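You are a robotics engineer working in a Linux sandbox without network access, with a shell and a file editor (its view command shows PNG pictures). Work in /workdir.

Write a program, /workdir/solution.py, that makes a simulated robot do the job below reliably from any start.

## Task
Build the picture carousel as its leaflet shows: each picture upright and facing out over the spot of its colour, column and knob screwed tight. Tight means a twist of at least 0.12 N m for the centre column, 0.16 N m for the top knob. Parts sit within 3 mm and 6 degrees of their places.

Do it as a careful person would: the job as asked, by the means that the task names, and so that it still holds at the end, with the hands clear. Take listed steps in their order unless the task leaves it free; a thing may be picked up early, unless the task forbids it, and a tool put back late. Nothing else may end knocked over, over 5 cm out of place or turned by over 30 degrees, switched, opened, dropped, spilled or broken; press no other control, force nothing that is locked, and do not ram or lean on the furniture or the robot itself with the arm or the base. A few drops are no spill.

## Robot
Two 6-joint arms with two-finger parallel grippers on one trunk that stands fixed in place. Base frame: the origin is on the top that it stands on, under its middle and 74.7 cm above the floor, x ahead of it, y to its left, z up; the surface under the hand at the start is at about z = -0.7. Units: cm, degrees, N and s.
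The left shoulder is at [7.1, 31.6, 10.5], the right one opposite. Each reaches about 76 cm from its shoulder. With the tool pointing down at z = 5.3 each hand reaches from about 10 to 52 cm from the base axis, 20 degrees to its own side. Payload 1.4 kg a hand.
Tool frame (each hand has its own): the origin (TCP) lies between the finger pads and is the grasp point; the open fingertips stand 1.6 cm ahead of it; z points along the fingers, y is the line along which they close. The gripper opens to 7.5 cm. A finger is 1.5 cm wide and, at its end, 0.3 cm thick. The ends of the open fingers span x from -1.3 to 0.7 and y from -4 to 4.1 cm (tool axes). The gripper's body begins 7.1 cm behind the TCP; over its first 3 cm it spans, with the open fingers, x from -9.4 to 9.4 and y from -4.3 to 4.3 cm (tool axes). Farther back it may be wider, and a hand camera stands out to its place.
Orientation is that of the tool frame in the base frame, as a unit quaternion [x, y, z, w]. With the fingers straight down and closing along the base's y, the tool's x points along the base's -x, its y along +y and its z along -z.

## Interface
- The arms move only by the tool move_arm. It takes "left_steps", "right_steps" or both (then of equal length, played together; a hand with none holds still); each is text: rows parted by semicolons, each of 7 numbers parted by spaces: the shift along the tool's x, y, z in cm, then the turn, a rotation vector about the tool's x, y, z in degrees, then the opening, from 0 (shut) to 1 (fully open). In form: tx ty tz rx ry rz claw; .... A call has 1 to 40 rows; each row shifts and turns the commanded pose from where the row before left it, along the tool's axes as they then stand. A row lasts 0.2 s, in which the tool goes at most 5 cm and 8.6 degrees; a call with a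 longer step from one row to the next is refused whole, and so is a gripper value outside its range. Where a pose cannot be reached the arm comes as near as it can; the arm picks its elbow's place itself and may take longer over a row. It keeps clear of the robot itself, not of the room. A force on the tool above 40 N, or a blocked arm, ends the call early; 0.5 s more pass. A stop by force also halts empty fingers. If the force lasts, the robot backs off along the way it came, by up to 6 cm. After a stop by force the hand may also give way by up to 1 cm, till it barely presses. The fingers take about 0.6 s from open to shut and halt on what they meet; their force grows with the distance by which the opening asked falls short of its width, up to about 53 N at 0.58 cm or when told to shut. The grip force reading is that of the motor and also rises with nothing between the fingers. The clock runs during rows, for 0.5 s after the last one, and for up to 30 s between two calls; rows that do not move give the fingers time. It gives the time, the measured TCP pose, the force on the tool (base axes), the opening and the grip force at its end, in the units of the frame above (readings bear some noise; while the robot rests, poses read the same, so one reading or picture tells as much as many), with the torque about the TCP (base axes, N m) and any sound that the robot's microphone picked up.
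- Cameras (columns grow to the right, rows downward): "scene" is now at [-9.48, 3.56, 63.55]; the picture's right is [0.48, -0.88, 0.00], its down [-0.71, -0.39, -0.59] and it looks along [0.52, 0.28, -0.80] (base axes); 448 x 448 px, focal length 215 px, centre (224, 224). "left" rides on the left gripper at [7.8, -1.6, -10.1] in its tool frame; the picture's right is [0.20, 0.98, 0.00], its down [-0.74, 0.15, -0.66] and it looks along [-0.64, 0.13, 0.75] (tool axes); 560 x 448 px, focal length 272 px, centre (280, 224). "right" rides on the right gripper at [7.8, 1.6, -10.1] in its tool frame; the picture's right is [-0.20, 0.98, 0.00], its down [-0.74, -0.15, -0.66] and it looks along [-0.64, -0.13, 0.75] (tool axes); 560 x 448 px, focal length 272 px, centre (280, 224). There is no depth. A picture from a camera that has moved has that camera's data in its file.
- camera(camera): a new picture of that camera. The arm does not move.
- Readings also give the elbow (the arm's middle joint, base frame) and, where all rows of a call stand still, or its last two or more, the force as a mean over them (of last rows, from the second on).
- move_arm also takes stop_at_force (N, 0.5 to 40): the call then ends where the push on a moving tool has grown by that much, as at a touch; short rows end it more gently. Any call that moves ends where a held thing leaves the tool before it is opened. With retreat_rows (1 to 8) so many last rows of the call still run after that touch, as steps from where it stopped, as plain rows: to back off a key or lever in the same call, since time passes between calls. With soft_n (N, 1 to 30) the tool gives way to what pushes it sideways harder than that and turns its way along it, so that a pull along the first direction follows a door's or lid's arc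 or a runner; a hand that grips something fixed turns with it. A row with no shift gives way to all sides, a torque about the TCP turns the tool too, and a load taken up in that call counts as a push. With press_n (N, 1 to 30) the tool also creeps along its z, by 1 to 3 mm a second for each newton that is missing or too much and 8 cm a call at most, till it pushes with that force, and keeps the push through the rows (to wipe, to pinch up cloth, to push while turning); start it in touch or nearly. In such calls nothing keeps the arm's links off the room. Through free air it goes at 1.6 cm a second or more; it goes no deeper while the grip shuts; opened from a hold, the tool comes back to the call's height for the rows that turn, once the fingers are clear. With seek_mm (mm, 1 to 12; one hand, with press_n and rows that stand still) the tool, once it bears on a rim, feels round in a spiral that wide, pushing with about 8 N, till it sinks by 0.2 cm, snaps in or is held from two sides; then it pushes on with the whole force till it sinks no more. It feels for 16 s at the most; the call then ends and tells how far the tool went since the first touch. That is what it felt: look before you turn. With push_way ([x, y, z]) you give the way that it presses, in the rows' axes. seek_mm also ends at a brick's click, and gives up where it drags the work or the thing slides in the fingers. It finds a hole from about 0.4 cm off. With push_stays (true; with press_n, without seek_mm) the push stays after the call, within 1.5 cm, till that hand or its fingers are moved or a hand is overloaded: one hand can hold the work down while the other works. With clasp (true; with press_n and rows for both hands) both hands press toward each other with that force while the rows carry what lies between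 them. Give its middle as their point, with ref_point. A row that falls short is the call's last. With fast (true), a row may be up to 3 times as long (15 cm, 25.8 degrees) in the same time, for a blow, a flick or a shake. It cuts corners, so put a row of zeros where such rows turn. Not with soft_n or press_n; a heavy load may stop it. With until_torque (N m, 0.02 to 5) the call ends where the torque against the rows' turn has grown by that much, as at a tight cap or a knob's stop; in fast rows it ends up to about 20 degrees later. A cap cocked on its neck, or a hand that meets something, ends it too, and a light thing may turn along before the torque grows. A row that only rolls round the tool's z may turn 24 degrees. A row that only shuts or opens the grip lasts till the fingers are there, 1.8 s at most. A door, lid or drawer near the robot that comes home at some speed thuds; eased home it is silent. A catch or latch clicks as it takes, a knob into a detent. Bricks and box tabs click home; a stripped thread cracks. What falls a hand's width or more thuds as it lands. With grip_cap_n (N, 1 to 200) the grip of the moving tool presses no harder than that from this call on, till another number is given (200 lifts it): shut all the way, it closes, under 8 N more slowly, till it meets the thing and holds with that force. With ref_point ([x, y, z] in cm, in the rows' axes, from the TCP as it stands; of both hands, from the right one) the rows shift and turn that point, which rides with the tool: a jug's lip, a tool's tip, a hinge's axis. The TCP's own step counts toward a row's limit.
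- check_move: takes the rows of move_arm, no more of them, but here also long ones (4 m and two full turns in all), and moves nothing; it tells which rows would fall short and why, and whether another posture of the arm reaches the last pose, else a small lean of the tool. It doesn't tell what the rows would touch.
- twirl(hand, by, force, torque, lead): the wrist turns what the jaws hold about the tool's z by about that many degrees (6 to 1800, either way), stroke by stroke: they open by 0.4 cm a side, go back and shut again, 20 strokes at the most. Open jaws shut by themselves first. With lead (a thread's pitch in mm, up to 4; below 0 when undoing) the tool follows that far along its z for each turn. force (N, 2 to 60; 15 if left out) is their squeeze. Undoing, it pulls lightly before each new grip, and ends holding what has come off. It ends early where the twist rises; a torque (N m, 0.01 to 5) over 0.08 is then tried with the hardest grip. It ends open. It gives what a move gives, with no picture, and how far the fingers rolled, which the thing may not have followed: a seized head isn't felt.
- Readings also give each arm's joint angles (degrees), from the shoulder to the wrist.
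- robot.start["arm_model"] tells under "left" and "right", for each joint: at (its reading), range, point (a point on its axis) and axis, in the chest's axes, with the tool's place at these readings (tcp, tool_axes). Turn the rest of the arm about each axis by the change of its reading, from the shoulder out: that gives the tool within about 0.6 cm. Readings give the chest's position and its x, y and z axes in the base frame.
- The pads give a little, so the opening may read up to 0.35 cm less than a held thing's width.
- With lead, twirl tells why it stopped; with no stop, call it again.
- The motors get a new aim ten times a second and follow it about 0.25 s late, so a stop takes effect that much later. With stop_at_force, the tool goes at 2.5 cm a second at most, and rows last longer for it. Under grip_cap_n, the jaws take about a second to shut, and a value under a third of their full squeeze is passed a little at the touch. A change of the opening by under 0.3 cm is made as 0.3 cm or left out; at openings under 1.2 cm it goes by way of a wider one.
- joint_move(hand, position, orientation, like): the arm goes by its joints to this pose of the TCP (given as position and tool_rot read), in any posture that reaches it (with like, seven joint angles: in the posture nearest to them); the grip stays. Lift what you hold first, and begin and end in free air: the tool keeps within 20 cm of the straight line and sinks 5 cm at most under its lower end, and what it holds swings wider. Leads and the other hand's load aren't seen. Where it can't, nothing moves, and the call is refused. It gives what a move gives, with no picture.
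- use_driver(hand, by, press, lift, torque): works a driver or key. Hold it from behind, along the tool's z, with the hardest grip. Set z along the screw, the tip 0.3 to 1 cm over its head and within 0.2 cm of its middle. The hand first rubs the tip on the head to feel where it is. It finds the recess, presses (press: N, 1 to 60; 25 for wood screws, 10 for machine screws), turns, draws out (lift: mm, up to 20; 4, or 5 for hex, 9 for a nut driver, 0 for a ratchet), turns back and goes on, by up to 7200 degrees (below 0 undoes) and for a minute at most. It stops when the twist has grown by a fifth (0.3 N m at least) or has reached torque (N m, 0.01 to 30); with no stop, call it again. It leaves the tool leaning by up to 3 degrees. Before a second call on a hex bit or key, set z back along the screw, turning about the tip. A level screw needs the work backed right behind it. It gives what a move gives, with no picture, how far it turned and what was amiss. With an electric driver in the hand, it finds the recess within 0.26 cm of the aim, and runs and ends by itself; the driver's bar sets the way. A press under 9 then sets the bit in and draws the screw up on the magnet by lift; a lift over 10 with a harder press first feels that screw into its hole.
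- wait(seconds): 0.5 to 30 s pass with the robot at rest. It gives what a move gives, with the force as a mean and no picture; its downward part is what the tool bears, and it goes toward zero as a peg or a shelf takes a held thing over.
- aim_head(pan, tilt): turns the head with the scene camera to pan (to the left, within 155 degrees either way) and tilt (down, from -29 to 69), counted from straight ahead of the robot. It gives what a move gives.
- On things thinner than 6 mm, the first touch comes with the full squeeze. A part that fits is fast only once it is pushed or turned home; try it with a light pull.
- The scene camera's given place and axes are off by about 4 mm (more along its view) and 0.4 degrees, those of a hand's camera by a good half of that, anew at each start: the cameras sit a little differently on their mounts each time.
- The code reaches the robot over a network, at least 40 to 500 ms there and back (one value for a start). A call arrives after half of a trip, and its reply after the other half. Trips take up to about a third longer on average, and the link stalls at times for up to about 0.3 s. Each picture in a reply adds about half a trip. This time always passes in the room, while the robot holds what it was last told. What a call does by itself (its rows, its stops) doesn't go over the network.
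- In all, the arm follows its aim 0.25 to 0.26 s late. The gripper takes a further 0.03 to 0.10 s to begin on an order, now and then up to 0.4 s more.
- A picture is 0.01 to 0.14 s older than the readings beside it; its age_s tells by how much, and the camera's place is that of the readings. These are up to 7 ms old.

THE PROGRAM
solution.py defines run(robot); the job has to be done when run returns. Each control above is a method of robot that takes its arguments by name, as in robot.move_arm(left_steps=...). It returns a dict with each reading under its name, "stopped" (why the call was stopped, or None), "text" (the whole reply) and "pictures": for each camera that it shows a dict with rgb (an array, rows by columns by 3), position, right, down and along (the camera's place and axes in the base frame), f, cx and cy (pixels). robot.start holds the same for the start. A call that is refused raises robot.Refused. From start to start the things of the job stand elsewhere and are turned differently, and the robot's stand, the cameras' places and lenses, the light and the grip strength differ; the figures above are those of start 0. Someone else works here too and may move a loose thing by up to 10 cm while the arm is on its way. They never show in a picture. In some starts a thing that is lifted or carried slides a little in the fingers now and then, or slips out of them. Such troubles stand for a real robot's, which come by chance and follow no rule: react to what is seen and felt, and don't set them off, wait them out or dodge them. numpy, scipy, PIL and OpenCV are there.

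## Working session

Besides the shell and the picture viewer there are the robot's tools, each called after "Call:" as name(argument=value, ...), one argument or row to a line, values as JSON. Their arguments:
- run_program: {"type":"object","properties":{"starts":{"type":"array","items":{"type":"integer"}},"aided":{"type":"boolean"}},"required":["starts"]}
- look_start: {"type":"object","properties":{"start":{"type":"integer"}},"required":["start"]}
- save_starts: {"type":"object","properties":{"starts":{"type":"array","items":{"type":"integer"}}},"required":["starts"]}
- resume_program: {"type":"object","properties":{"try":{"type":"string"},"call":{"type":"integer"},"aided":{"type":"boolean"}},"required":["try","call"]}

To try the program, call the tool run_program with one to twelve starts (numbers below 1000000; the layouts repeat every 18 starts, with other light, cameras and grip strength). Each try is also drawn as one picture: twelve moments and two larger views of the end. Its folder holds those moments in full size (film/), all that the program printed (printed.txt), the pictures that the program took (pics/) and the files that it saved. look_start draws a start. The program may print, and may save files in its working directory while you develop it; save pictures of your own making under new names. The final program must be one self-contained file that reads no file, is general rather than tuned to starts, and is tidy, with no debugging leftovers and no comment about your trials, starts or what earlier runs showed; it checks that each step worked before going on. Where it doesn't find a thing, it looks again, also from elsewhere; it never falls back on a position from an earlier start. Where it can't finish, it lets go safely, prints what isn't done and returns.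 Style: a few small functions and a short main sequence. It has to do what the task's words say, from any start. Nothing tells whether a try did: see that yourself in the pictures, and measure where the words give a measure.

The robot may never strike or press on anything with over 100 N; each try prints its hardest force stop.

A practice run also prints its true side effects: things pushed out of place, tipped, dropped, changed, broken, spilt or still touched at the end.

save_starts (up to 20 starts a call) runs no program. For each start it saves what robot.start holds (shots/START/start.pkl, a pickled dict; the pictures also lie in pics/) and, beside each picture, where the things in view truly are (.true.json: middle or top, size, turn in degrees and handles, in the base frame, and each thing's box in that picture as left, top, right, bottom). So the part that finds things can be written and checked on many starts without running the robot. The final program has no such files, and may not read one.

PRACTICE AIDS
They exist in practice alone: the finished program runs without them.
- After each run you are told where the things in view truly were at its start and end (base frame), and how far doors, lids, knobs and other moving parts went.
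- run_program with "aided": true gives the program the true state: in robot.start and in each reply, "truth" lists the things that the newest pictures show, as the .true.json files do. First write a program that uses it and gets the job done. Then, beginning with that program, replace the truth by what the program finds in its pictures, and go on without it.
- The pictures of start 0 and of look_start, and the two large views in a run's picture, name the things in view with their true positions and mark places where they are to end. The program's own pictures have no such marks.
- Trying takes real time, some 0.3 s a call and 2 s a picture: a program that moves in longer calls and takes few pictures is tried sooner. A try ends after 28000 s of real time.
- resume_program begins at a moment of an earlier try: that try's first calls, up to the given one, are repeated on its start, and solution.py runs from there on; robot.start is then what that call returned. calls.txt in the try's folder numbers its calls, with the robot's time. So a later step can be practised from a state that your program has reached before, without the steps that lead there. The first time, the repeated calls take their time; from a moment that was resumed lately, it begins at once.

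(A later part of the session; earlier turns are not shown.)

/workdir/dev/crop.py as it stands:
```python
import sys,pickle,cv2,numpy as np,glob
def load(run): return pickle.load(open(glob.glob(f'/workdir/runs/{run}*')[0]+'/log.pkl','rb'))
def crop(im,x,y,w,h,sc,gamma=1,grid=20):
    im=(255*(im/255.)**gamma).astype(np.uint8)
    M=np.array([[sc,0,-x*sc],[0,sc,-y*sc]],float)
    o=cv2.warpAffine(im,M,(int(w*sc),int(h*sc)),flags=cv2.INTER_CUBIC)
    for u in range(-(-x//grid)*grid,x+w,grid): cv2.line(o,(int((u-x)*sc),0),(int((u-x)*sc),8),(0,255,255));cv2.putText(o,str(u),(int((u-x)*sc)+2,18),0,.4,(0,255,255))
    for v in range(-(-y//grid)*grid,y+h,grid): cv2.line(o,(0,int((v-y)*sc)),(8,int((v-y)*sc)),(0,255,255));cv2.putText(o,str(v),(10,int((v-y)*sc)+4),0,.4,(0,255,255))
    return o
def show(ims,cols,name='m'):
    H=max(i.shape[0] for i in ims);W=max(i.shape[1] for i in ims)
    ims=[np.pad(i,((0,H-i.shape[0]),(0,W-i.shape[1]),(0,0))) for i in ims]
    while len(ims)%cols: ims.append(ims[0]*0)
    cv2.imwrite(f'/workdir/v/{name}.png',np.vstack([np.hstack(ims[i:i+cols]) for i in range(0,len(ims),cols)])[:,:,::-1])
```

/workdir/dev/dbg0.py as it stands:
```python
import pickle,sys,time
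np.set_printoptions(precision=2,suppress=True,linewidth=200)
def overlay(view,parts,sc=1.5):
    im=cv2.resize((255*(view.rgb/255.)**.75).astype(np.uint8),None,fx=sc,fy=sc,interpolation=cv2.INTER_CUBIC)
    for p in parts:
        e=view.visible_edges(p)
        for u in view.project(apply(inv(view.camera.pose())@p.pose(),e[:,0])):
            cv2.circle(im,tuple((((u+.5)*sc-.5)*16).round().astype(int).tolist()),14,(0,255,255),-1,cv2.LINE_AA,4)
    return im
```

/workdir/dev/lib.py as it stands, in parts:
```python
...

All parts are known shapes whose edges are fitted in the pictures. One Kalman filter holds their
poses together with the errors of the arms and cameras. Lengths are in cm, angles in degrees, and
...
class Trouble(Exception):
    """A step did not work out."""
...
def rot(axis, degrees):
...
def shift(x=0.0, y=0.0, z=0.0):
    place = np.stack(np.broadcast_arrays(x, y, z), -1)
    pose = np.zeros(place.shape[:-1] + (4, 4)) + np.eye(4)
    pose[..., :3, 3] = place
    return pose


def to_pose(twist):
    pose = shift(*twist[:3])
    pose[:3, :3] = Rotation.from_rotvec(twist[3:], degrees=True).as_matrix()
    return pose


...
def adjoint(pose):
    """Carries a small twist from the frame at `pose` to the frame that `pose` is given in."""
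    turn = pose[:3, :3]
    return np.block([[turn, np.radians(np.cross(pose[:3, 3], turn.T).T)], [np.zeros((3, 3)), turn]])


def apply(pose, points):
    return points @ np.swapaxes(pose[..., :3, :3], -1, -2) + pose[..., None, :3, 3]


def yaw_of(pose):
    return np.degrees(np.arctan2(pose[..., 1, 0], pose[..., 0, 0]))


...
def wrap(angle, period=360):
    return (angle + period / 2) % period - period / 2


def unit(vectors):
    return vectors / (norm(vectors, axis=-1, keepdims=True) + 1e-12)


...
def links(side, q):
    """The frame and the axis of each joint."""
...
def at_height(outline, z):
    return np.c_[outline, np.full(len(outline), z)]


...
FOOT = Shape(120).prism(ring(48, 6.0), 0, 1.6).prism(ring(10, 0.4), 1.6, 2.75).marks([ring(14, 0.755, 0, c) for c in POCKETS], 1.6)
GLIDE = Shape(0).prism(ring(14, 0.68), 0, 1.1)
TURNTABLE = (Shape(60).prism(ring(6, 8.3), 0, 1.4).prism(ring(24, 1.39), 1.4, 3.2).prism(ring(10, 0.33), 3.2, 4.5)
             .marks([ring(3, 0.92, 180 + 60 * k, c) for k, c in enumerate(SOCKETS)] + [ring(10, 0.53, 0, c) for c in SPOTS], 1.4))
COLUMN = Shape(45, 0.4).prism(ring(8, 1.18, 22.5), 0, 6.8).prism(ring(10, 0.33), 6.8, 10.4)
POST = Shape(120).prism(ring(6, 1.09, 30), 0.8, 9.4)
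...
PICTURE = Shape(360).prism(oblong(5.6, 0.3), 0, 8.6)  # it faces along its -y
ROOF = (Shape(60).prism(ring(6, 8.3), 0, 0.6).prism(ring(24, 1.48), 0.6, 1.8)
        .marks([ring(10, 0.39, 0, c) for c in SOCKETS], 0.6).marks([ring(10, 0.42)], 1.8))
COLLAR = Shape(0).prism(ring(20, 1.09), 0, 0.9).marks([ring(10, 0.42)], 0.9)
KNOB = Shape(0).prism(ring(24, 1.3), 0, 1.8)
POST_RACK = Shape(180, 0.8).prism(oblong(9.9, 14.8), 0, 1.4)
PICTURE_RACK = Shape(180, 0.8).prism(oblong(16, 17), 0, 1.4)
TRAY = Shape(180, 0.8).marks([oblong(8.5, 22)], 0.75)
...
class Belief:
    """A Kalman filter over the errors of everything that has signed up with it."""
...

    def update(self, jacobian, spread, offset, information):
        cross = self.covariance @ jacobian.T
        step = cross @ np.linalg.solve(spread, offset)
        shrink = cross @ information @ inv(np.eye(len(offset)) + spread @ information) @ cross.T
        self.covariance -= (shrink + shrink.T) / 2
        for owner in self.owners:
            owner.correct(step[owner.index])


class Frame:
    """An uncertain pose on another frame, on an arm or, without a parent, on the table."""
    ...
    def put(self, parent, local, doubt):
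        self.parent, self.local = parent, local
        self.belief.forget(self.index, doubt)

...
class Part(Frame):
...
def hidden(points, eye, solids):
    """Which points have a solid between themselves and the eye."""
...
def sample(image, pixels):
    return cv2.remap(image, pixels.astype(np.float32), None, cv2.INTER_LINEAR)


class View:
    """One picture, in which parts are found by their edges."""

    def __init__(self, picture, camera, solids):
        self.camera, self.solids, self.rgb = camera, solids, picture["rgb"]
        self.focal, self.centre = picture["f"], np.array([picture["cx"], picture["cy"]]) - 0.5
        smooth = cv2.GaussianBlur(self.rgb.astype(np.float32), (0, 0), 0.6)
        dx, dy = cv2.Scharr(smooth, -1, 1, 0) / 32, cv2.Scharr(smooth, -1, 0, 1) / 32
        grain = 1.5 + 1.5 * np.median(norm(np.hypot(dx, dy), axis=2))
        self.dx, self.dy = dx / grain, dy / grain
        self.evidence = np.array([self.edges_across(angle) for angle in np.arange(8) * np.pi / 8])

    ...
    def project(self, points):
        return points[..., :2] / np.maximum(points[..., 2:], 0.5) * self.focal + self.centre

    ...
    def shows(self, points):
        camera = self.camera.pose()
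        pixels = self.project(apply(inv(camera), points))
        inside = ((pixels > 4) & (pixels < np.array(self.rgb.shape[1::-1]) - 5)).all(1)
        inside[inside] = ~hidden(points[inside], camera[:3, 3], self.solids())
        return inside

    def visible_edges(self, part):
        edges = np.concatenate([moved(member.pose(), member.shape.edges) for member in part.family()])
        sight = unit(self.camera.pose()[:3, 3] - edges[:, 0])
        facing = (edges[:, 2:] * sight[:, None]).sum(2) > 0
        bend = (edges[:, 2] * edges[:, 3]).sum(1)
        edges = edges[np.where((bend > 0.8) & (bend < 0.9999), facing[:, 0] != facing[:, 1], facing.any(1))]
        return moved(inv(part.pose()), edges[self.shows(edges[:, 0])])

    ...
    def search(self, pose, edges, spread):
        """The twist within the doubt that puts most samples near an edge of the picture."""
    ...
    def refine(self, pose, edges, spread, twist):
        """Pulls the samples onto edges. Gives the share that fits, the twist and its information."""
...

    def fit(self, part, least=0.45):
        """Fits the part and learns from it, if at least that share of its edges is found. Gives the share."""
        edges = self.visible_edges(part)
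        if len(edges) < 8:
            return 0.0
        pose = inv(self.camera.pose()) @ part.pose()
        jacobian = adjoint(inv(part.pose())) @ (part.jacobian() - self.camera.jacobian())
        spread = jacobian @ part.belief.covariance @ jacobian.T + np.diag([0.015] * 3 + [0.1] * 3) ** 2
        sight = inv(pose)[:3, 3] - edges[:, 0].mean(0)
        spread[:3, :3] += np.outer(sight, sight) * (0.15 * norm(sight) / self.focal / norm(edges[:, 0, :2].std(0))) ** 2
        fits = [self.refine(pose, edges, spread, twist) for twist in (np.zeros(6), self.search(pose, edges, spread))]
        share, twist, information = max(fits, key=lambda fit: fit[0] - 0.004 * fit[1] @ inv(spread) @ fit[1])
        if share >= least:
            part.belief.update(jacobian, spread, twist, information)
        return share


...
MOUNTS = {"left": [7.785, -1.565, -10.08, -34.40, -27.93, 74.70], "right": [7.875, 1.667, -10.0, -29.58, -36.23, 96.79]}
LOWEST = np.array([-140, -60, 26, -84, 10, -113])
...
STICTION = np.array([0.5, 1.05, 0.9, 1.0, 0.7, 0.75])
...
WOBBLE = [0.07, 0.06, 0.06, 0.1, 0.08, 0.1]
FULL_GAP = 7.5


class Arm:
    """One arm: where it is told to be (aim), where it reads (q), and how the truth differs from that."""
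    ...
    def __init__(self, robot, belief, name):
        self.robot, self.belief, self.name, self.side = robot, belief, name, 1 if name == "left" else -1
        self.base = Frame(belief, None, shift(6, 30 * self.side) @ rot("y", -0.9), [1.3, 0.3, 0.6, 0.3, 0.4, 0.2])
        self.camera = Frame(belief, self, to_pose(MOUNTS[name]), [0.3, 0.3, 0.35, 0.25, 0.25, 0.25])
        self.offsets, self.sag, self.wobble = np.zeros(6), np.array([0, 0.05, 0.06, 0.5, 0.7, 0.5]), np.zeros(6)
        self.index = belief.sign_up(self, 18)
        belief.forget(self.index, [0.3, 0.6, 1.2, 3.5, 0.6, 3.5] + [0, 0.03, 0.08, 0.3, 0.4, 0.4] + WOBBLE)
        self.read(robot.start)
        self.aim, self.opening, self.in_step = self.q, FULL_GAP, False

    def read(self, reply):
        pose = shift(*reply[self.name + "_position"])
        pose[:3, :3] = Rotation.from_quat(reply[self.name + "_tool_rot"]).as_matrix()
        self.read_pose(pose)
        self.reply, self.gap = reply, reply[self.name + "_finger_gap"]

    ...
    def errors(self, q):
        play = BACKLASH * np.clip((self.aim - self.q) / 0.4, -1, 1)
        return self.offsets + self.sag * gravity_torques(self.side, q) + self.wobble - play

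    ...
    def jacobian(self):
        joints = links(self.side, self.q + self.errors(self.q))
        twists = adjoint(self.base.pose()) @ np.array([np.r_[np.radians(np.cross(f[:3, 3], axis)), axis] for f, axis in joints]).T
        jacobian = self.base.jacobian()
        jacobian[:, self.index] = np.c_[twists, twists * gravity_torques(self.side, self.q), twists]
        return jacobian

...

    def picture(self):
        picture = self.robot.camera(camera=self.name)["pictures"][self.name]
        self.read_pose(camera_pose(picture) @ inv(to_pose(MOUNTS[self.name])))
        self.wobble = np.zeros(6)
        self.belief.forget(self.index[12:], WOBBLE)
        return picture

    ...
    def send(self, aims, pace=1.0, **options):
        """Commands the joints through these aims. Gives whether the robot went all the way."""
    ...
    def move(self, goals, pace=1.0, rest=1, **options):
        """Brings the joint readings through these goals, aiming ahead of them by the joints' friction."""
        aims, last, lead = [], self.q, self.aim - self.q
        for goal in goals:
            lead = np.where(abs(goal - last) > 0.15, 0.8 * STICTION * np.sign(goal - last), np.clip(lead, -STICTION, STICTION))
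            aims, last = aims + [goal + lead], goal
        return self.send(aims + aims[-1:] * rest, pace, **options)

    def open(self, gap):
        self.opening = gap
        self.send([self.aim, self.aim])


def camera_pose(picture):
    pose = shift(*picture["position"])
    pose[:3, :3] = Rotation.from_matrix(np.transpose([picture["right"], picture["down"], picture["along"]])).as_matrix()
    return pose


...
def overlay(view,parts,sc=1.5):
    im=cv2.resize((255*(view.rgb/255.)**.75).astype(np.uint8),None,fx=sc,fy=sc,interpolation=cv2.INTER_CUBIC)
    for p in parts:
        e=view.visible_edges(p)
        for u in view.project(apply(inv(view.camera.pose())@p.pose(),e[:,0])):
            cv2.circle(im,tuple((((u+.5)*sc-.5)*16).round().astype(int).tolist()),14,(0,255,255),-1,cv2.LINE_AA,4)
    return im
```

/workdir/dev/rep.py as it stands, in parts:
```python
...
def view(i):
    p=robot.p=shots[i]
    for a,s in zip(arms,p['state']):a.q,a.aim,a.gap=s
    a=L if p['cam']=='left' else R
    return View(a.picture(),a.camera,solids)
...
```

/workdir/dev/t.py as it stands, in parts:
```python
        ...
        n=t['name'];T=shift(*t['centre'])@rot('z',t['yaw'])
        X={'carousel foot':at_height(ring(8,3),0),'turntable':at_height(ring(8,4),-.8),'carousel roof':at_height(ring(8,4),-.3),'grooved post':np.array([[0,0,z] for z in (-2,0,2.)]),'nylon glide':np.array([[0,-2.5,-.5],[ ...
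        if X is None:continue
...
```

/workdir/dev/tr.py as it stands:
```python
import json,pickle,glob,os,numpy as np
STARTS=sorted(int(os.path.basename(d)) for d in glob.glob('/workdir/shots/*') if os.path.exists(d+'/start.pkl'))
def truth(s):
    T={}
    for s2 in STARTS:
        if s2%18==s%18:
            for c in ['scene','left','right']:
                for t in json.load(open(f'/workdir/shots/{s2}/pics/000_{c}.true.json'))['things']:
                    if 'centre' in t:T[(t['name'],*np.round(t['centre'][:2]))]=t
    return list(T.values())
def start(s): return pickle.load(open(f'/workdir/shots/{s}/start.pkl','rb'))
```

```bash
cd /workdir/src; python3 - <<'E'
s=open('d_see.py').read()
s=s.replace('''    def __init__(self, picture, camera, solids):
        self.camera, self.solids, self.rgb = camera, solids, picture["rgb"]''','''    def __init__(self, picture, camera, covered):
        self.camera, self.covered, self.rgb = camera, covered, picture["rgb"]''')
s=s.replace("~hidden(points[inside], camera[:3, 3], self.solids())","~self.covered(points[inside], self.camera)")
a=s.index('    def fit(self');
s=s[:a]+'''    def match(self, part):
        """The share of the part's visible edges that is found, and the measurement that they give."""
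        edges = self.visible_edges(part)
        if len(edges) < 8:
            return 0.0, None
        pose = inv(self.camera.pose()) @ part.pose()
        jacobian = adjoint(inv(part.pose())) @ (part.jacobian() - self.camera.jacobian())
        spread = jacobian @ part.belief.covariance @ jacobian.T + np.diag([0.015] * 3 + [0.1] * 3) ** 2
        sight = inv(pose)[:3, 3] - edges[:, 0].mean(0)
        spread[:3, :3] += np.outer(sight, sight) * (0.15 * norm(sight) / self.focal / (0.2 + norm(edges[:, 0, :2].std(0)))) ** 2
        fits = [self.refine(pose, edges, spread, twist) for twist in (np.zeros(6), self.search(pose, edges, spread))]
        share, twist, information = max(fits, key=lambda fit: fit[0] - 0.004 * fit[1] @ inv(spread) @ fit[1])
        return share, (twist, information, jacobian, spread)

    def fit(self, part, least=0.4):
        """Fits the part, and learns from it if at least that share of its edges is found."""
        share, measurement = self.match(part)
        if share >= least:
            part.belief.update(*measurement)
        return share >= least

    def pixels(self, points):
        return self.project(apply(inv(self.camera.pose()), points))

    def likeness(self, paint, points, size):
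        """How well the colour in a patch of that size around each point fits the paint."""
        image = self.rgb.astype(np.float32) + 4
        pale = image.min(2)
        red, green, blue = np.moveaxis(np.log(image / image[pale >= np.percentile(pale, 97)].mean(0)), 2, 0)
        tone = np.dstack([red - green, blue - green, (red + green + blue) / 3])
        fits = np.exp(-0.5 * (((tone - paint[0]) / paint[1]) ** 2).sum(2)).astype(np.float32)
        blur = size * self.focal / np.median(norm(points - self.camera.pose()[:3, 3], axis=1))
        return sample(cv2.GaussianBlur(fits, (0, 0), blur), self.pixels(points)[None])[0]


'''
s=s.replace("def update(self, jacobian, spread, offset, information):","def update(self, offset, information, jacobian, spread):")
open('d_see.py','w').write(s)
s=open('e_arm.py').read()
s=s.replace('''FULL_GAP = 7.5
''','''STIFFNESS = np.radians([80, 80, 80, 10, 10, 10])  # N m per degree
FULL_GAP = 7.5
SHOULDER = np.array([0, 1.0, 0, 0, 0, 0])
FINGER_BALLS = np.array([(0.35, 1.3, 0.25), (-0.3, 1.3, 0.25), (0.35, 0.4, 0.35), (-1, 0.4, 0.35), (0.3, -1, 0.5), (-0.9, -1, 0.5),
                         (-2, -1, 0.5), (0.2, -2.6, 0.8), (-1.5, -2.6, 0.8), (-3.2, -2.6, 0.8), (0, -4.5, 1.2), (-2.5, -4.5, 1.2),
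                         (-5, -4.6, 1.2), (0, -6, 1.5), (-3, -6, 1.5), (-6, -6, 1.5), (-8.6, -6.4, 1.5)])  # x, z, radius
HAND_BALLS = np.array([(x, y, -8.2, 2) for x in (-7.6, -4.4, -1.2) for y in (-3, 0, 3)]
                      + [(-4.4, 0, -11, 3.5), (-4.4, 0, -16.6, 4.5), (1, 0, -11.3, 1.6), (4.5, 0, -11.2, 1.9)])
''')
s=s.replace('''        self.offsets, self.sag, self.wobble = np.zeros(6)''','''        self.grip = Frame(belief, self, np.eye(4), np.zeros(6))
        self.offsets, self.sag, self.wobble = np.zeros(6)''')
s=s.replace('''self.aim, self.opening, self.in_step = self.q, FULL_GAP, False''','''self.aim, self.opening, self.in_step, self.held = self.q, FULL_GAP, False, None
        self.lag = 0.8 * STICTION''')
s=s.replace('''    def picture(self):''','''    def hand_balls(self, q, gap):
        """Centres and radii of balls that cover the hand."""
        x, z, radius = FINGER_BALLS.T
        fingers = [np.c_[x, side * (gap / 2 + radius), z, radius] for side in (-1, 1)]
        balls = np.concatenate(fingers + [HAND_BALLS, [(8.4, -1.6 * self.side, -11, 2.2)]])
        return apply(self.pose(q), balls[:, :3]), balls[:, 3]

    def limb_balls(self, q):
        """The same for the base, the upper arm (seven balls together), the forearm and the wrist."""
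        frames = [self.base.pose() @ frame for frame, _ in links(self.side, q)]
        places = {0: [(0, 0, -7), (0, 0, -2)], 1: [(0, 0, z) for z in (0, 6.5, 13, 19.5, 26)],
                  2: [(x, 0, 6) for x in (2, 8, 14, 19, 24.5)], 3: [(3, 0, 4), (7.4, 0, 5)]}
        return np.concatenate([apply(frames[j], np.array(points)) for j, points in places.items()], -2), np.full(14, 4.6)

    def balls(self):
        return [np.concatenate(both) for both in zip(self.hand_balls(self.q, self.gap), self.limb_balls(self.q))]

    def joint_twists(self, q, point):
        """How each joint moves a point of the tool, and turns the tool, per degree."""
        joints = links(self.side, q + self.errors(q))
        twists = np.array([np.r_[np.radians(np.cross(frame[:3, 3], axis)), axis] for frame, axis in joints]).T
        return adjoint(shift(*-point) @ self.base.pose()) @ twists

    def strain(self, q, point, force, torque=(0, 0, 0)):
        """How far the aim has to lie beyond the soft joints to exert this force and torque at the point."""
        twists = self.joint_twists(q, point)
        return (np.degrees(twists[:3].T) @ force / 100 + twists[3:].T @ torque) / STIFFNESS

    def picture(self):''')
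s=s.replace('''        joints = links(self.side, self.q + self.errors(self.q))
        twists = adjoint(self.base.pose()) @ np.array([np.r_[np.radians(np.cross(f[:3, 3], axis)), axis] for f, axis in joints]).T
        jacobian = self.base.jacobian()''','''        twists, jacobian = self.joint_twists(self.q, np.zeros(3)), self.base.jacobian()''')
s=s.replace('''    def open(self, gap):''','''    def trim(self, goal, joints):
        """Sets these joints finely: each takes a run-up and stops behind its aim by as much as it last did."""
        run_up = np.where(joints, goal - 1.2 - STICTION, self.aim)
        aim = np.where(joints, goal + self.lag, self.aim)
        self.send([run_up, *np.linspace(run_up, aim, 4), aim])
        self.lag = np.where(joints, np.clip(aim - self.q, -STICTION, 2.5 * STICTION), self.lag)

    def open(self, gap):''')
open('e_arm.py','w').write(s)
E
cat > f_cell.py <<'E'
# ---------------------------------------------------------------- the bench

# A paint is a middle and a spread of log(red / green), log(blue / green) and log(brightness).
BLACK = (-0.03, 0.05, -1.5), (0.1, 0.1, 0.35)
PLATE_WOOD = (0.31, -0.22, -1.0), (0.1, 0.15, 0.5)
ROD_WOOD = (0.42, -0.55, -1.9), (0.18, 0.35, 0.6)
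PURPLE = (0.22, 0.34, -1.0), (0.12, 0.14, 0.5)
BLUE = (-0.27, 0.27, -1.0), (0.12, 0.12, 0.35)
NOWHERE = shift(0, 0, -500)
FOLDED = np.array([0, -40.0, 108, 65, 90, 0])


def standing(slide, turn):
    """The doubt about a thing that stands flat on its support."""
    return [slide, slide, 0.01, 0.05, 0.05, turn]


def sliding(slide, turn):
    return [slide, slide, 0, 0, 0, turn]


def level(pose, z):
    return shift(pose[0, 3], pose[1, 3], z) @ rot("z", yaw_of(pose))


class Bench:
    """The robot and the kit: where everything is, and how the arms get round it."""

    def __init__(self, robot):
        self.robot, self.belief, self.parts = robot, Belief(), []
        self.arms = [Arm(robot, self.belief, name) for name in MOUNTS]
        self.head = Frame(self.belief, None, np.eye(4), np.zeros(6))
        self.backdrop = np.array([0, 0, 0, 100.0])
        self.foot, self.turntable = self.add("foot", FOOT), self.add("turntable", TURNTABLE)
        self.column, self.roof = self.add("column", COLUMN), self.add("roof", ROOF)
        self.tray, self.post_rack = self.add("tray", TRAY), self.add("post rack", POST_RACK)
        self.picture_rack = self.add("picture rack", PICTURE_RACK)
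        self.glides = [self.add("glide", GLIDE, self.tray, shift(0, y, 0.4)) for y in (7.7, 4.1, 0.5)]
        self.collar = self.add("collar", COLLAR, self.tray, shift(0, -3.3, 0.4))
        self.knob = self.add("knob", KNOB, self.tray, shift(0, -7.3, 0.4))
        self.posts = [self.add("post", POST, self.post_rack, shift(x, y, 0.6) @ rot("z", -60))
                      for x in (-2.4, 2.4) for y in (-4.8, 0, 4.8)]
        self.pictures = [self.add("picture", PICTURE, self.picture_rack, shift(x, y, 0.4) @ rot("z", -90))
                         for x in (-6.2, 0, 6.2) for y in (-4.4, 4.4)]
        self.looks = {self.picture_rack: (PURPLE, 6, 3), self.turntable: (PLATE_WOOD, 0.4, 4), self.roof: (PLATE_WOOD, 0.4, 4),
                      self.post_rack: (ROD_WOOD, 5, 4), self.foot: (BLACK, 1, 3), self.tray: (BLUE, 0.4, 3),
                      self.column: (ROD_WOOD, 3.5, 0.8)}  # paint, its height and its size

    def add(self, name, shape, parent=None, local=NOWHERE):
        self.parts.append(Part(self.belief, name, shape, parent, local, standing(0.05, 1)))
        return self.parts[-1]

    def other(self, arm):
        return self.arms[arm is self.arms[0]]

    def covered(self, points, camera):
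        eye, own = camera.pose()[:3, 3], [arm for arm in self.arms if arm is camera.parent]
        covered = hidden(points, eye, np.concatenate([thing.solids() for thing in self.parts + own]))
        for centres, radii in [arm.balls() for arm in self.arms if arm not in own]:
            rays = unit(points - eye)
            along = np.clip((centres - eye) @ rays.T, 0, norm(points - eye, axis=1))
            covered |= (norm(eye + along[..., None] * rays - centres[:, None], axis=2) < radii[:, None]).any(0)
        return covered

    def look(self, arm):
        return View(arm.picture(), arm.camera, self.covered)

    def overview(self):
        picture = self.robot.camera(camera="scene")["pictures"]["scene"]
        self.head.put(None, shift(0, 0, 0.5) @ camera_pose(picture), [0.4, 0.5, 0.7, 0.4, 0.4, 0.4])
        return View(picture, self.head, self.covered)

    def spot(self, view, part):
        """Looks for a part all over the bench: fits it wherever its colour shows, and keeps the best fit."""
        paint, height, size = self.looks[part]
        part.put(None, NOWHERE, np.zeros(6))
        places = at_height(np.mgrid[4:90:1.0, -75:105:1.0].reshape(2, -1).T, height)
        places = places[view.shows(places) & (places @ self.backdrop[:3] + self.backdrop[3] > -3)]
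        likeness, finds = view.likeness(paint, places, size), []
        for _ in range(5):
            place, colour = places[likeness.argmax()], likeness.max()
            likeness[norm(places - place, axis=1) < 3 + size] = 0
            part.put(None, shift(*place[:2]), standing(1 + 0.7 * size, part.shape.period / 4))
            for _ in range(2):
                share, measurement = view.match(part)
                if measurement:
                    part.put(None, level(part.local @ to_pose(measurement[0]), 0), standing(0.7, 4))
            seen = view.shows(apply(part.local, part.shape.edges[part.shape.edges[:, 3, 2] > 0.9, 0])).mean()
            finds.append((share * min(1, seen / 0.5) + 0.3 * colour, part.local))
        pose = max(finds, key=lambda find: find[0])[1]
        part.put(None, shift(*pose[:3, 3]) @ rot("z", wrap(yaw_of(pose), part.shape.period)), standing(1.5, 8))
        return finds, view.fit(part, 0.45)

    def clearance(self, arm, q, gap, skip=(), load=None):
        """The least distance from the hand and its load to anything else, for each set of joint angles."""
        centres, radii = arm.hand_balls(q, gap)
        if load is not None:
            centres, radii = np.concatenate([centres, apply(arm.pose(q), load)], -2), np.r_[radii, np.full(len(load), 0.1)]
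        solids = np.concatenate([part.solids() for part in self.parts if part not in skip and part is not arm.held])
        distance = (centres @ solids[..., :3].reshape(-1, 3).T + solids[..., 3].ravel()).reshape(*centres.shape[:-1], -1, 16).max(-1).min(-1)
        distance = np.minimum(distance, np.minimum(centres[..., 2], centres @ self.backdrop[:3] + self.backdrop[3])) - radii
        limbs, sizes = arm.limb_balls(q)
        own = norm(centres[..., None, :] - limbs[..., None, :7, :], axis=-1) - radii[:, None] - sizes[:7] - 0.7
        others, other_radii = self.other(arm).balls()
        apart = norm(np.concatenate([centres, limbs], -2)[..., None, :] - others, axis=-1) - np.r_[radii, sizes][:, None] - other_radii - 1.2
        return np.minimum(distance.min(-1), np.minimum(own.min((-1, -2)), apart.min((-1, -2))))

    def route(self, arm, goal):
        """A clear way to the goal: the shoulder lifts the arm as far as needed, and lowers it again."""
        load = load_of(arm.held, inv(arm.pose()) @ arm.held.pose()) if arm.held else None
        lifts = sorted([(a, b) for a in (0, 9, 18, 28, 42) for b in (0, 9, 18, 28, 42)], key=sum)
        ways = [[arm.q - a * SHOULDER, goal - b * SHOULDER] for a, b in lifts]
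        ways += [[way[0], np.r_[arm.q[0], FOLDED[1:]], np.r_[goal[0], FOLDED[1:]], way[1]] for way in ways]
        for margin in (2.0, 0.8):
            for way in ways:
                path = np.concatenate([np.linspace(a, b, int(abs(b - a).max() / 2.5) + 2) for a, b in zip(way, way[1:])])
                if path[:, 1].min() > LOWEST[1] and self.clearance(arm, path, arm.opening, load=load).min() > margin:
                    return way + [goal]
        raise Trouble("there is no clear way for the " + arm.name + " arm")

    def travel(self, arm, goal):
        way = self.route(arm, goal)
        way = [q for q, last in zip(way, [arm.q] + way) if abs(q - last).max() > 1e-6]
        if not arm.move(way, 1.0 if arm.held else 1.6, rest=2):
            raise Trouble("the " + arm.name + " arm was stopped on its way")

    def park(self, arm):
        """Folds the arm and swings it out of the way, as far as the backdrop allows."""
        for heading in (-120, -70, 0):
            goal = np.r_[heading, FOLDED[1:]]
            if self.clearance(arm, np.linspace(FOLDED, goal, 12), FULL_GAP).min() > 5 or heading == 0:
                if abs(goal - arm.q).max() > 4:
                    self.travel(arm, goal)
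                return


def load_of(part, pose):
    """Points that stand for a part with this pose in the hand."""
    return apply(pose, part.shape.edges[::len(part.shape.edges) // 50 + 1, 0])


E
cd ../dev; cat > mk.sh <<'E'
cd /workdir/dev; cat ../src/[a-z]_*.py dbg0.py > lib.py
E
sh mk.sh; cat > sv.py <<'E'
from lib import *
from tr import *
from crop import show
class Rb:
    def camera(self,camera): return self.start
ims=[]
for s in STARTS[int(sys.argv[1])::2]:
    r=Rb();r.start=start(s);b=Bench(r);v=b.overview();T=truth(s);line=f'{s:2d}';t0=time.time()
    for p in b.looks:
        finds,ok=b.spot(v,p)
        key={'picture rack':'picture','post rack':'post','tray':'glide'}.get(p.name,p.name);c=[t['centre'][:2] for t in T if key in t['name']]
        if p is b.tray:e=min([norm(np.array(x)-b.glides[0].pose()[:2,3]) for x in c],default=-1)
        else:e=norm(np.mean(c,0)-p.pose()[:2,3]) if c else -1
        sc=max(f[0] for f in finds);o=max([f[0] for f in finds if norm(f[1][:2,3]-p.local[:2,3])>2.5],default=0)
        line+=f' | {p.name[:4]} {sc:.2f}/{o:.2f} {e:4.1f}{"*" if e>2 else " "}'
        if not ok:p.put(None,NOWHERE,np.zeros(6))
    print(line,round(time.time()-t0));cv2.imwrite(f'/workdir/v/sv{s}.png',overlay(v,list(b.looks),2)[180:700,140:800,::-1])
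E
export OMP_NUM_THREADS=1; python3 sv.py 0 > /tmp/a & python3 sv.py 1 >/tmp/b; wait; sort -n /tmp/a /tmp/b
```

```text
 0 | pict 0.69/0.30  1.2  | turn 0.81/0.36  1.0  | roof 0.56/0.00 22.7* | post 0.74/0.29  0.6  | foot 1.04/0.52  0.9  | tray 0.82/0.00 -1.0  | colu 0.79/0.79  0.7  3
 1 | pict 0.73/0.32  0.2  | turn 0.74/0.61  0.3  | roof 0.80/0.51 -1.0  | post 0.73/0.35  0.6  | foot 1.00/0.59  0.2  | tray 0.84/0.00  4.0* | colu 0.82/0.54 -1.0  4
 2 | pict 0.79/0.41  0.1  | turn 0.76/0.70  0.2  | roof 0.88/0.48  0.4  | post 0.76/0.41  0.2  | foot 1.09/0.52  0.1  | tray 0.90/0.00 -1.0  | colu 0.63/0.63 -1.0  4
 3 | pict 0.69/0.27  0.5  | turn 0.78/0.53  0.5  | roof 0.65/0.56  0.4  | post 0.70/0.00  0.2  | foot 1.03/0.70  0.4  | tray 0.87/0.00  7.4* | colu 0.80/0.80 -1.0  3
 4 | pict 0.72/0.40  0.5  | turn 0.66/0.00 21.1* | roof 0.47/0.37  0.8  | post 0.79/0.57  0.6  | foot 1.02/0.49  0.5  | tray 0.87/0.00 -1.0  | colu 0.63/0.49  9.6* 4
 5 | pict 0.67/0.41  0.1  | turn 0.85/0.00  0.1  | roof 0.71/0.00 -1.0  | post 0.65/0.00  0.3  | foot 0.95/0.68  0.3  | tray 0.91/0.27  4.0* | colu 0.77/0.72 -1.0  3
 6 | pict 0.65/0.00  0.6  | turn 0.73/0.33  0.7  | roof 0.50/0.38 -1.0  | post 0.66/0.56  0.5  | foot 0.71/0.59 63.1* | tray 0.86/0.06  0.7  | colu 0.80/0.77 -1.0  3
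 7 | pict 0.73/0.35  1.2  | turn 0.85/0.64  0.3  | roof 0.93/0.66 -1.0  | post 0.62/0.45  0.6  | foot 1.03/0.45  0.5  | tray 0.91/0.00  0.9  | colu 0.51/0.48 -1.0  3
 8 | pict 0.64/0.20  1.2  | turn 0.81/0.63  1.5  | roof 0.79/0.47  1.2  | post 0.76/0.52  1.9  | foot 0.96/0.51  1.2  | tray 0.86/0.06  7.8* | colu 0.73/0.73 -1.0  3
 9 | pict 0.64/0.23  0.5  | turn 0.63/0.40  0.4  | roof 0.42/0.42 60.2* | post 0.38/0.35 25.0* | foot 0.92/0.38  0.2  | tray 0.91/0.00  0.6  | colu 0.52/0.52 -1.0  3
10 | pict 0.77/0.34  0.5  | turn 0.96/0.65  0.5  | roof 0.87/0.66 -1.0  | post 0.62/0.41  0.4  | foot 1.12/0.53  0.4  | tray 0.86/0.00  0.4  | colu 0.55/0.54 -1.0  4
11 | pict 0.66/0.22  0.7  | turn 0.64/0.44 23.4* | roof 0.83/0.45 23.1* | post 0.85/0.00  0.8  | foot 0.76/0.51  0.7  | tray 0.47/0.45 -1.0  | colu 0.79/0.79 11.0* 3
13 | pict 0.74/0.32  1.5  | turn 0.87/0.46  0.8  | roof 0.62/0.48 -1.0  | post 0.66/0.53  1.0  | foot 1.03/0.50  0.7  | tray 0.81/0.00  1.2  | colu 0.70/0.41 -1.0  3
14 | pict 0.50/0.20  2.2* | turn 0.91/0.73  1.0  | roof 1.00/0.66 -1.0  | post 0.58/0.25  1.0  | foot 1.01/0.48  0.9  | tray 0.78/0.00  0.8  | colu 0.79/0.79 -1.0  4
16 | pict 0.72/0.52  1.1  | turn 0.86/0.53  0.8  | roof 0.69/0.64 -1.0  | post 0.66/0.43  0.4  | foot 1.00/0.62  0.7  | tray 0.90/0.00  0.4  | colu 0.66/0.54 -1.0  3
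17 | pict 0.71/0.25  0.9  | turn 0.90/0.71  0.7  | roof 0.91/0.60 -1.0  | post 0.62/0.29  0.5  | foot 1.06/0.54  0.6  | tray 0.79/0.30  0.2  | colu 0.80/0.58 -1.0  3
18 | pict 0.69/0.40  0.3  | turn 0.82/0.00  0.2  | roof 0.58/0.41 22.0* | post 0.78/0.37  0.3  | foot 1.05/0.53  0.1  | tray 0.87/0.28 -1.0  | colu 0.79/0.79  0.4  3
19 | pict 0.72/0.13  0.8  | turn 0.77/0.62  0.9  | roof 0.83/0.62 -1.0  | post 0.74/0.36  0.5  | foot 1.02/0.60  0.6  | tray 0.86/0.00  3.1* | colu 0.76/0.76 -1.0  3
20 | pict 0.77/0.30  0.8  | turn 0.81/0.67  1.0  | roof 0.87/0.45  0.6  | post 0.76/0.63  0.8  | foot 1.03/0.64  0.8  | tray 0.91/0.43 -1.0  | colu 0.76/0.65 -1.0  3
21 | pict 0.71/0.37  0.6  | turn 0.87/0.53  0.8  | roof 0.63/0.63  0.4  | post 0.68/0.56  0.7  | foot 1.05/0.49  0.6  | tray 0.85/0.00  7.7* | colu 0.66/0.61 -1.0  3
22 | pict 0.73/0.54  0.7  | turn 0.69/0.43 21.2* | roof 0.53/0.47  1.3  | post 0.82/0.44  1.1  | foot 0.81/0.50  0.7  | tray 0.89/0.53 -1.0  | colu 0.59/0.58 12.8* 3
23 | pict 0.73/0.36  0.2  | turn 0.89/0.48  0.2  | roof 0.70/0.53 -1.0  | post 0.65/0.00  0.4  | foot 1.01/0.70  0.4  | tray 0.89/0.00  4.2* | colu 0.70/0.55 -1.0  3
24 | pict 0.66/0.24  0.9  | turn 0.77/0.41  0.3  | roof 0.50/0.48 -1.0  | post 0.64/0.40  3.0* | foot 0.77/0.56  0.3  | tray 0.87/0.15  0.2  | colu 0.48/0.44 -1.0  3
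25 | pict 0.78/0.56  1.1  | turn 0.91/0.67  0.3  | roof 0.90/0.69 -1.0  | post 0.67/0.39  0.4  | foot 1.05/0.52  0.3  | tray 0.92/0.00  0.5  | colu 0.82/0.71 -1.0  3
26 | pict 0.73/0.34  0.4  | turn 0.84/0.70  0.6  | roof 0.85/0.44  0.8  | post 0.75/0.50  0.5  | foot 1.03/0.62  0.3  | tray 0.84/0.17  6.9* | colu 0.74/0.37 -1.0  3
27 | pict 0.64/0.44  1.1  | turn 0.66/0.40  0.8  | roof 0.41/0.38 65.0* | post 0.44/0.38 45.3* | foot 0.91/0.52  0.6  | tray 0.90/0.33  1.1  | colu 0.47/0.46 -1.0  3
28 | pict 0.71/0.30  0.9  | turn 0.87/0.71  1.0  | roof 0.92/0.69 -1.0  | post 0.62/0.55  0.6  | foot 1.04/0.57  0.6  | tray 0.86/0.00  0.1  | colu 0.85/0.82 -1.0  3
29 | pict 0.68/0.27  0.6  | turn 0.78/0.60  0.9  | roof 0.80/0.45  0.6  | post 0.82/0.39  0.6  | foot 0.90/0.64  0.6  | tray 0.88/0.00 -1.0  | colu 0.79/0.79  7.3* 3
31 | pict 0.69/0.28  1.0  | turn 0.78/0.58  1.4  | roof 0.73/0.63 -1.0  | post 0.72/0.52  1.1  | foot 1.04/0.56  1.1  | tray 0.84/0.00  0.9  | colu 0.64/0.58 -1.0  3
32 | pict 0.42/0.19  1.2  | turn 0.86/0.69  0.5  | roof 0.95/0.67 -1.0  | post 0.58/0.26  0.5  | foot 0.98/0.46  0.3  | tray 0.71/0.00  0.1  | colu 0.79/0.64 -1.0  3
33 | pict 0.72/0.30  0.4  | turn 0.74/0.67  0.2  | roof 0.90/0.61  0.1  | post 0.72/0.34  0.5  | foot 1.04/0.56  0.4  | tray 0.94/0.00 -1.0  | colu 0.48/0.40 -1.0  4
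34 | pict 0.70/0.24  0.7  | turn 0.82/0.50  0.7  | roof 0.66/0.62 -1.0  | post 0.62/0.37  0.7  | foot 1.05/0.55  0.6  | tray 0.85/0.00  0.9  | colu 0.79/0.68 -1.0  4
35 | pict 0.62/0.37  0.4  | turn 0.86/0.71  0.9  | roof 0.94/0.39 -1.0  | post 0.59/0.25  0.6  | foot 1.01/0.53  0.5  | tray 0.80/0.00  0.5  | colu 0.87/0.87 -1.0  3
48 | pict 0.64/0.41  1.1  | turn 0.75/0.39  1.1  | roof 0.56/0.45 29.3* | post 0.79/0.40  1.6  | foot 0.78/0.58  0.9  | tray 0.86/0.34 -1.0  | colu 0.83/0.83 15.7* 3
51 | pict 0.72/0.43  0.2  | turn 0.79/0.66  0.4  | roof 0.87/0.58  0.1  | post 0.74/0.56  0.3  | foot 0.95/0.71  0.3  | tray 0.88/0.00 -1.0  | colu 0.72/0.72 -1.0  3
```

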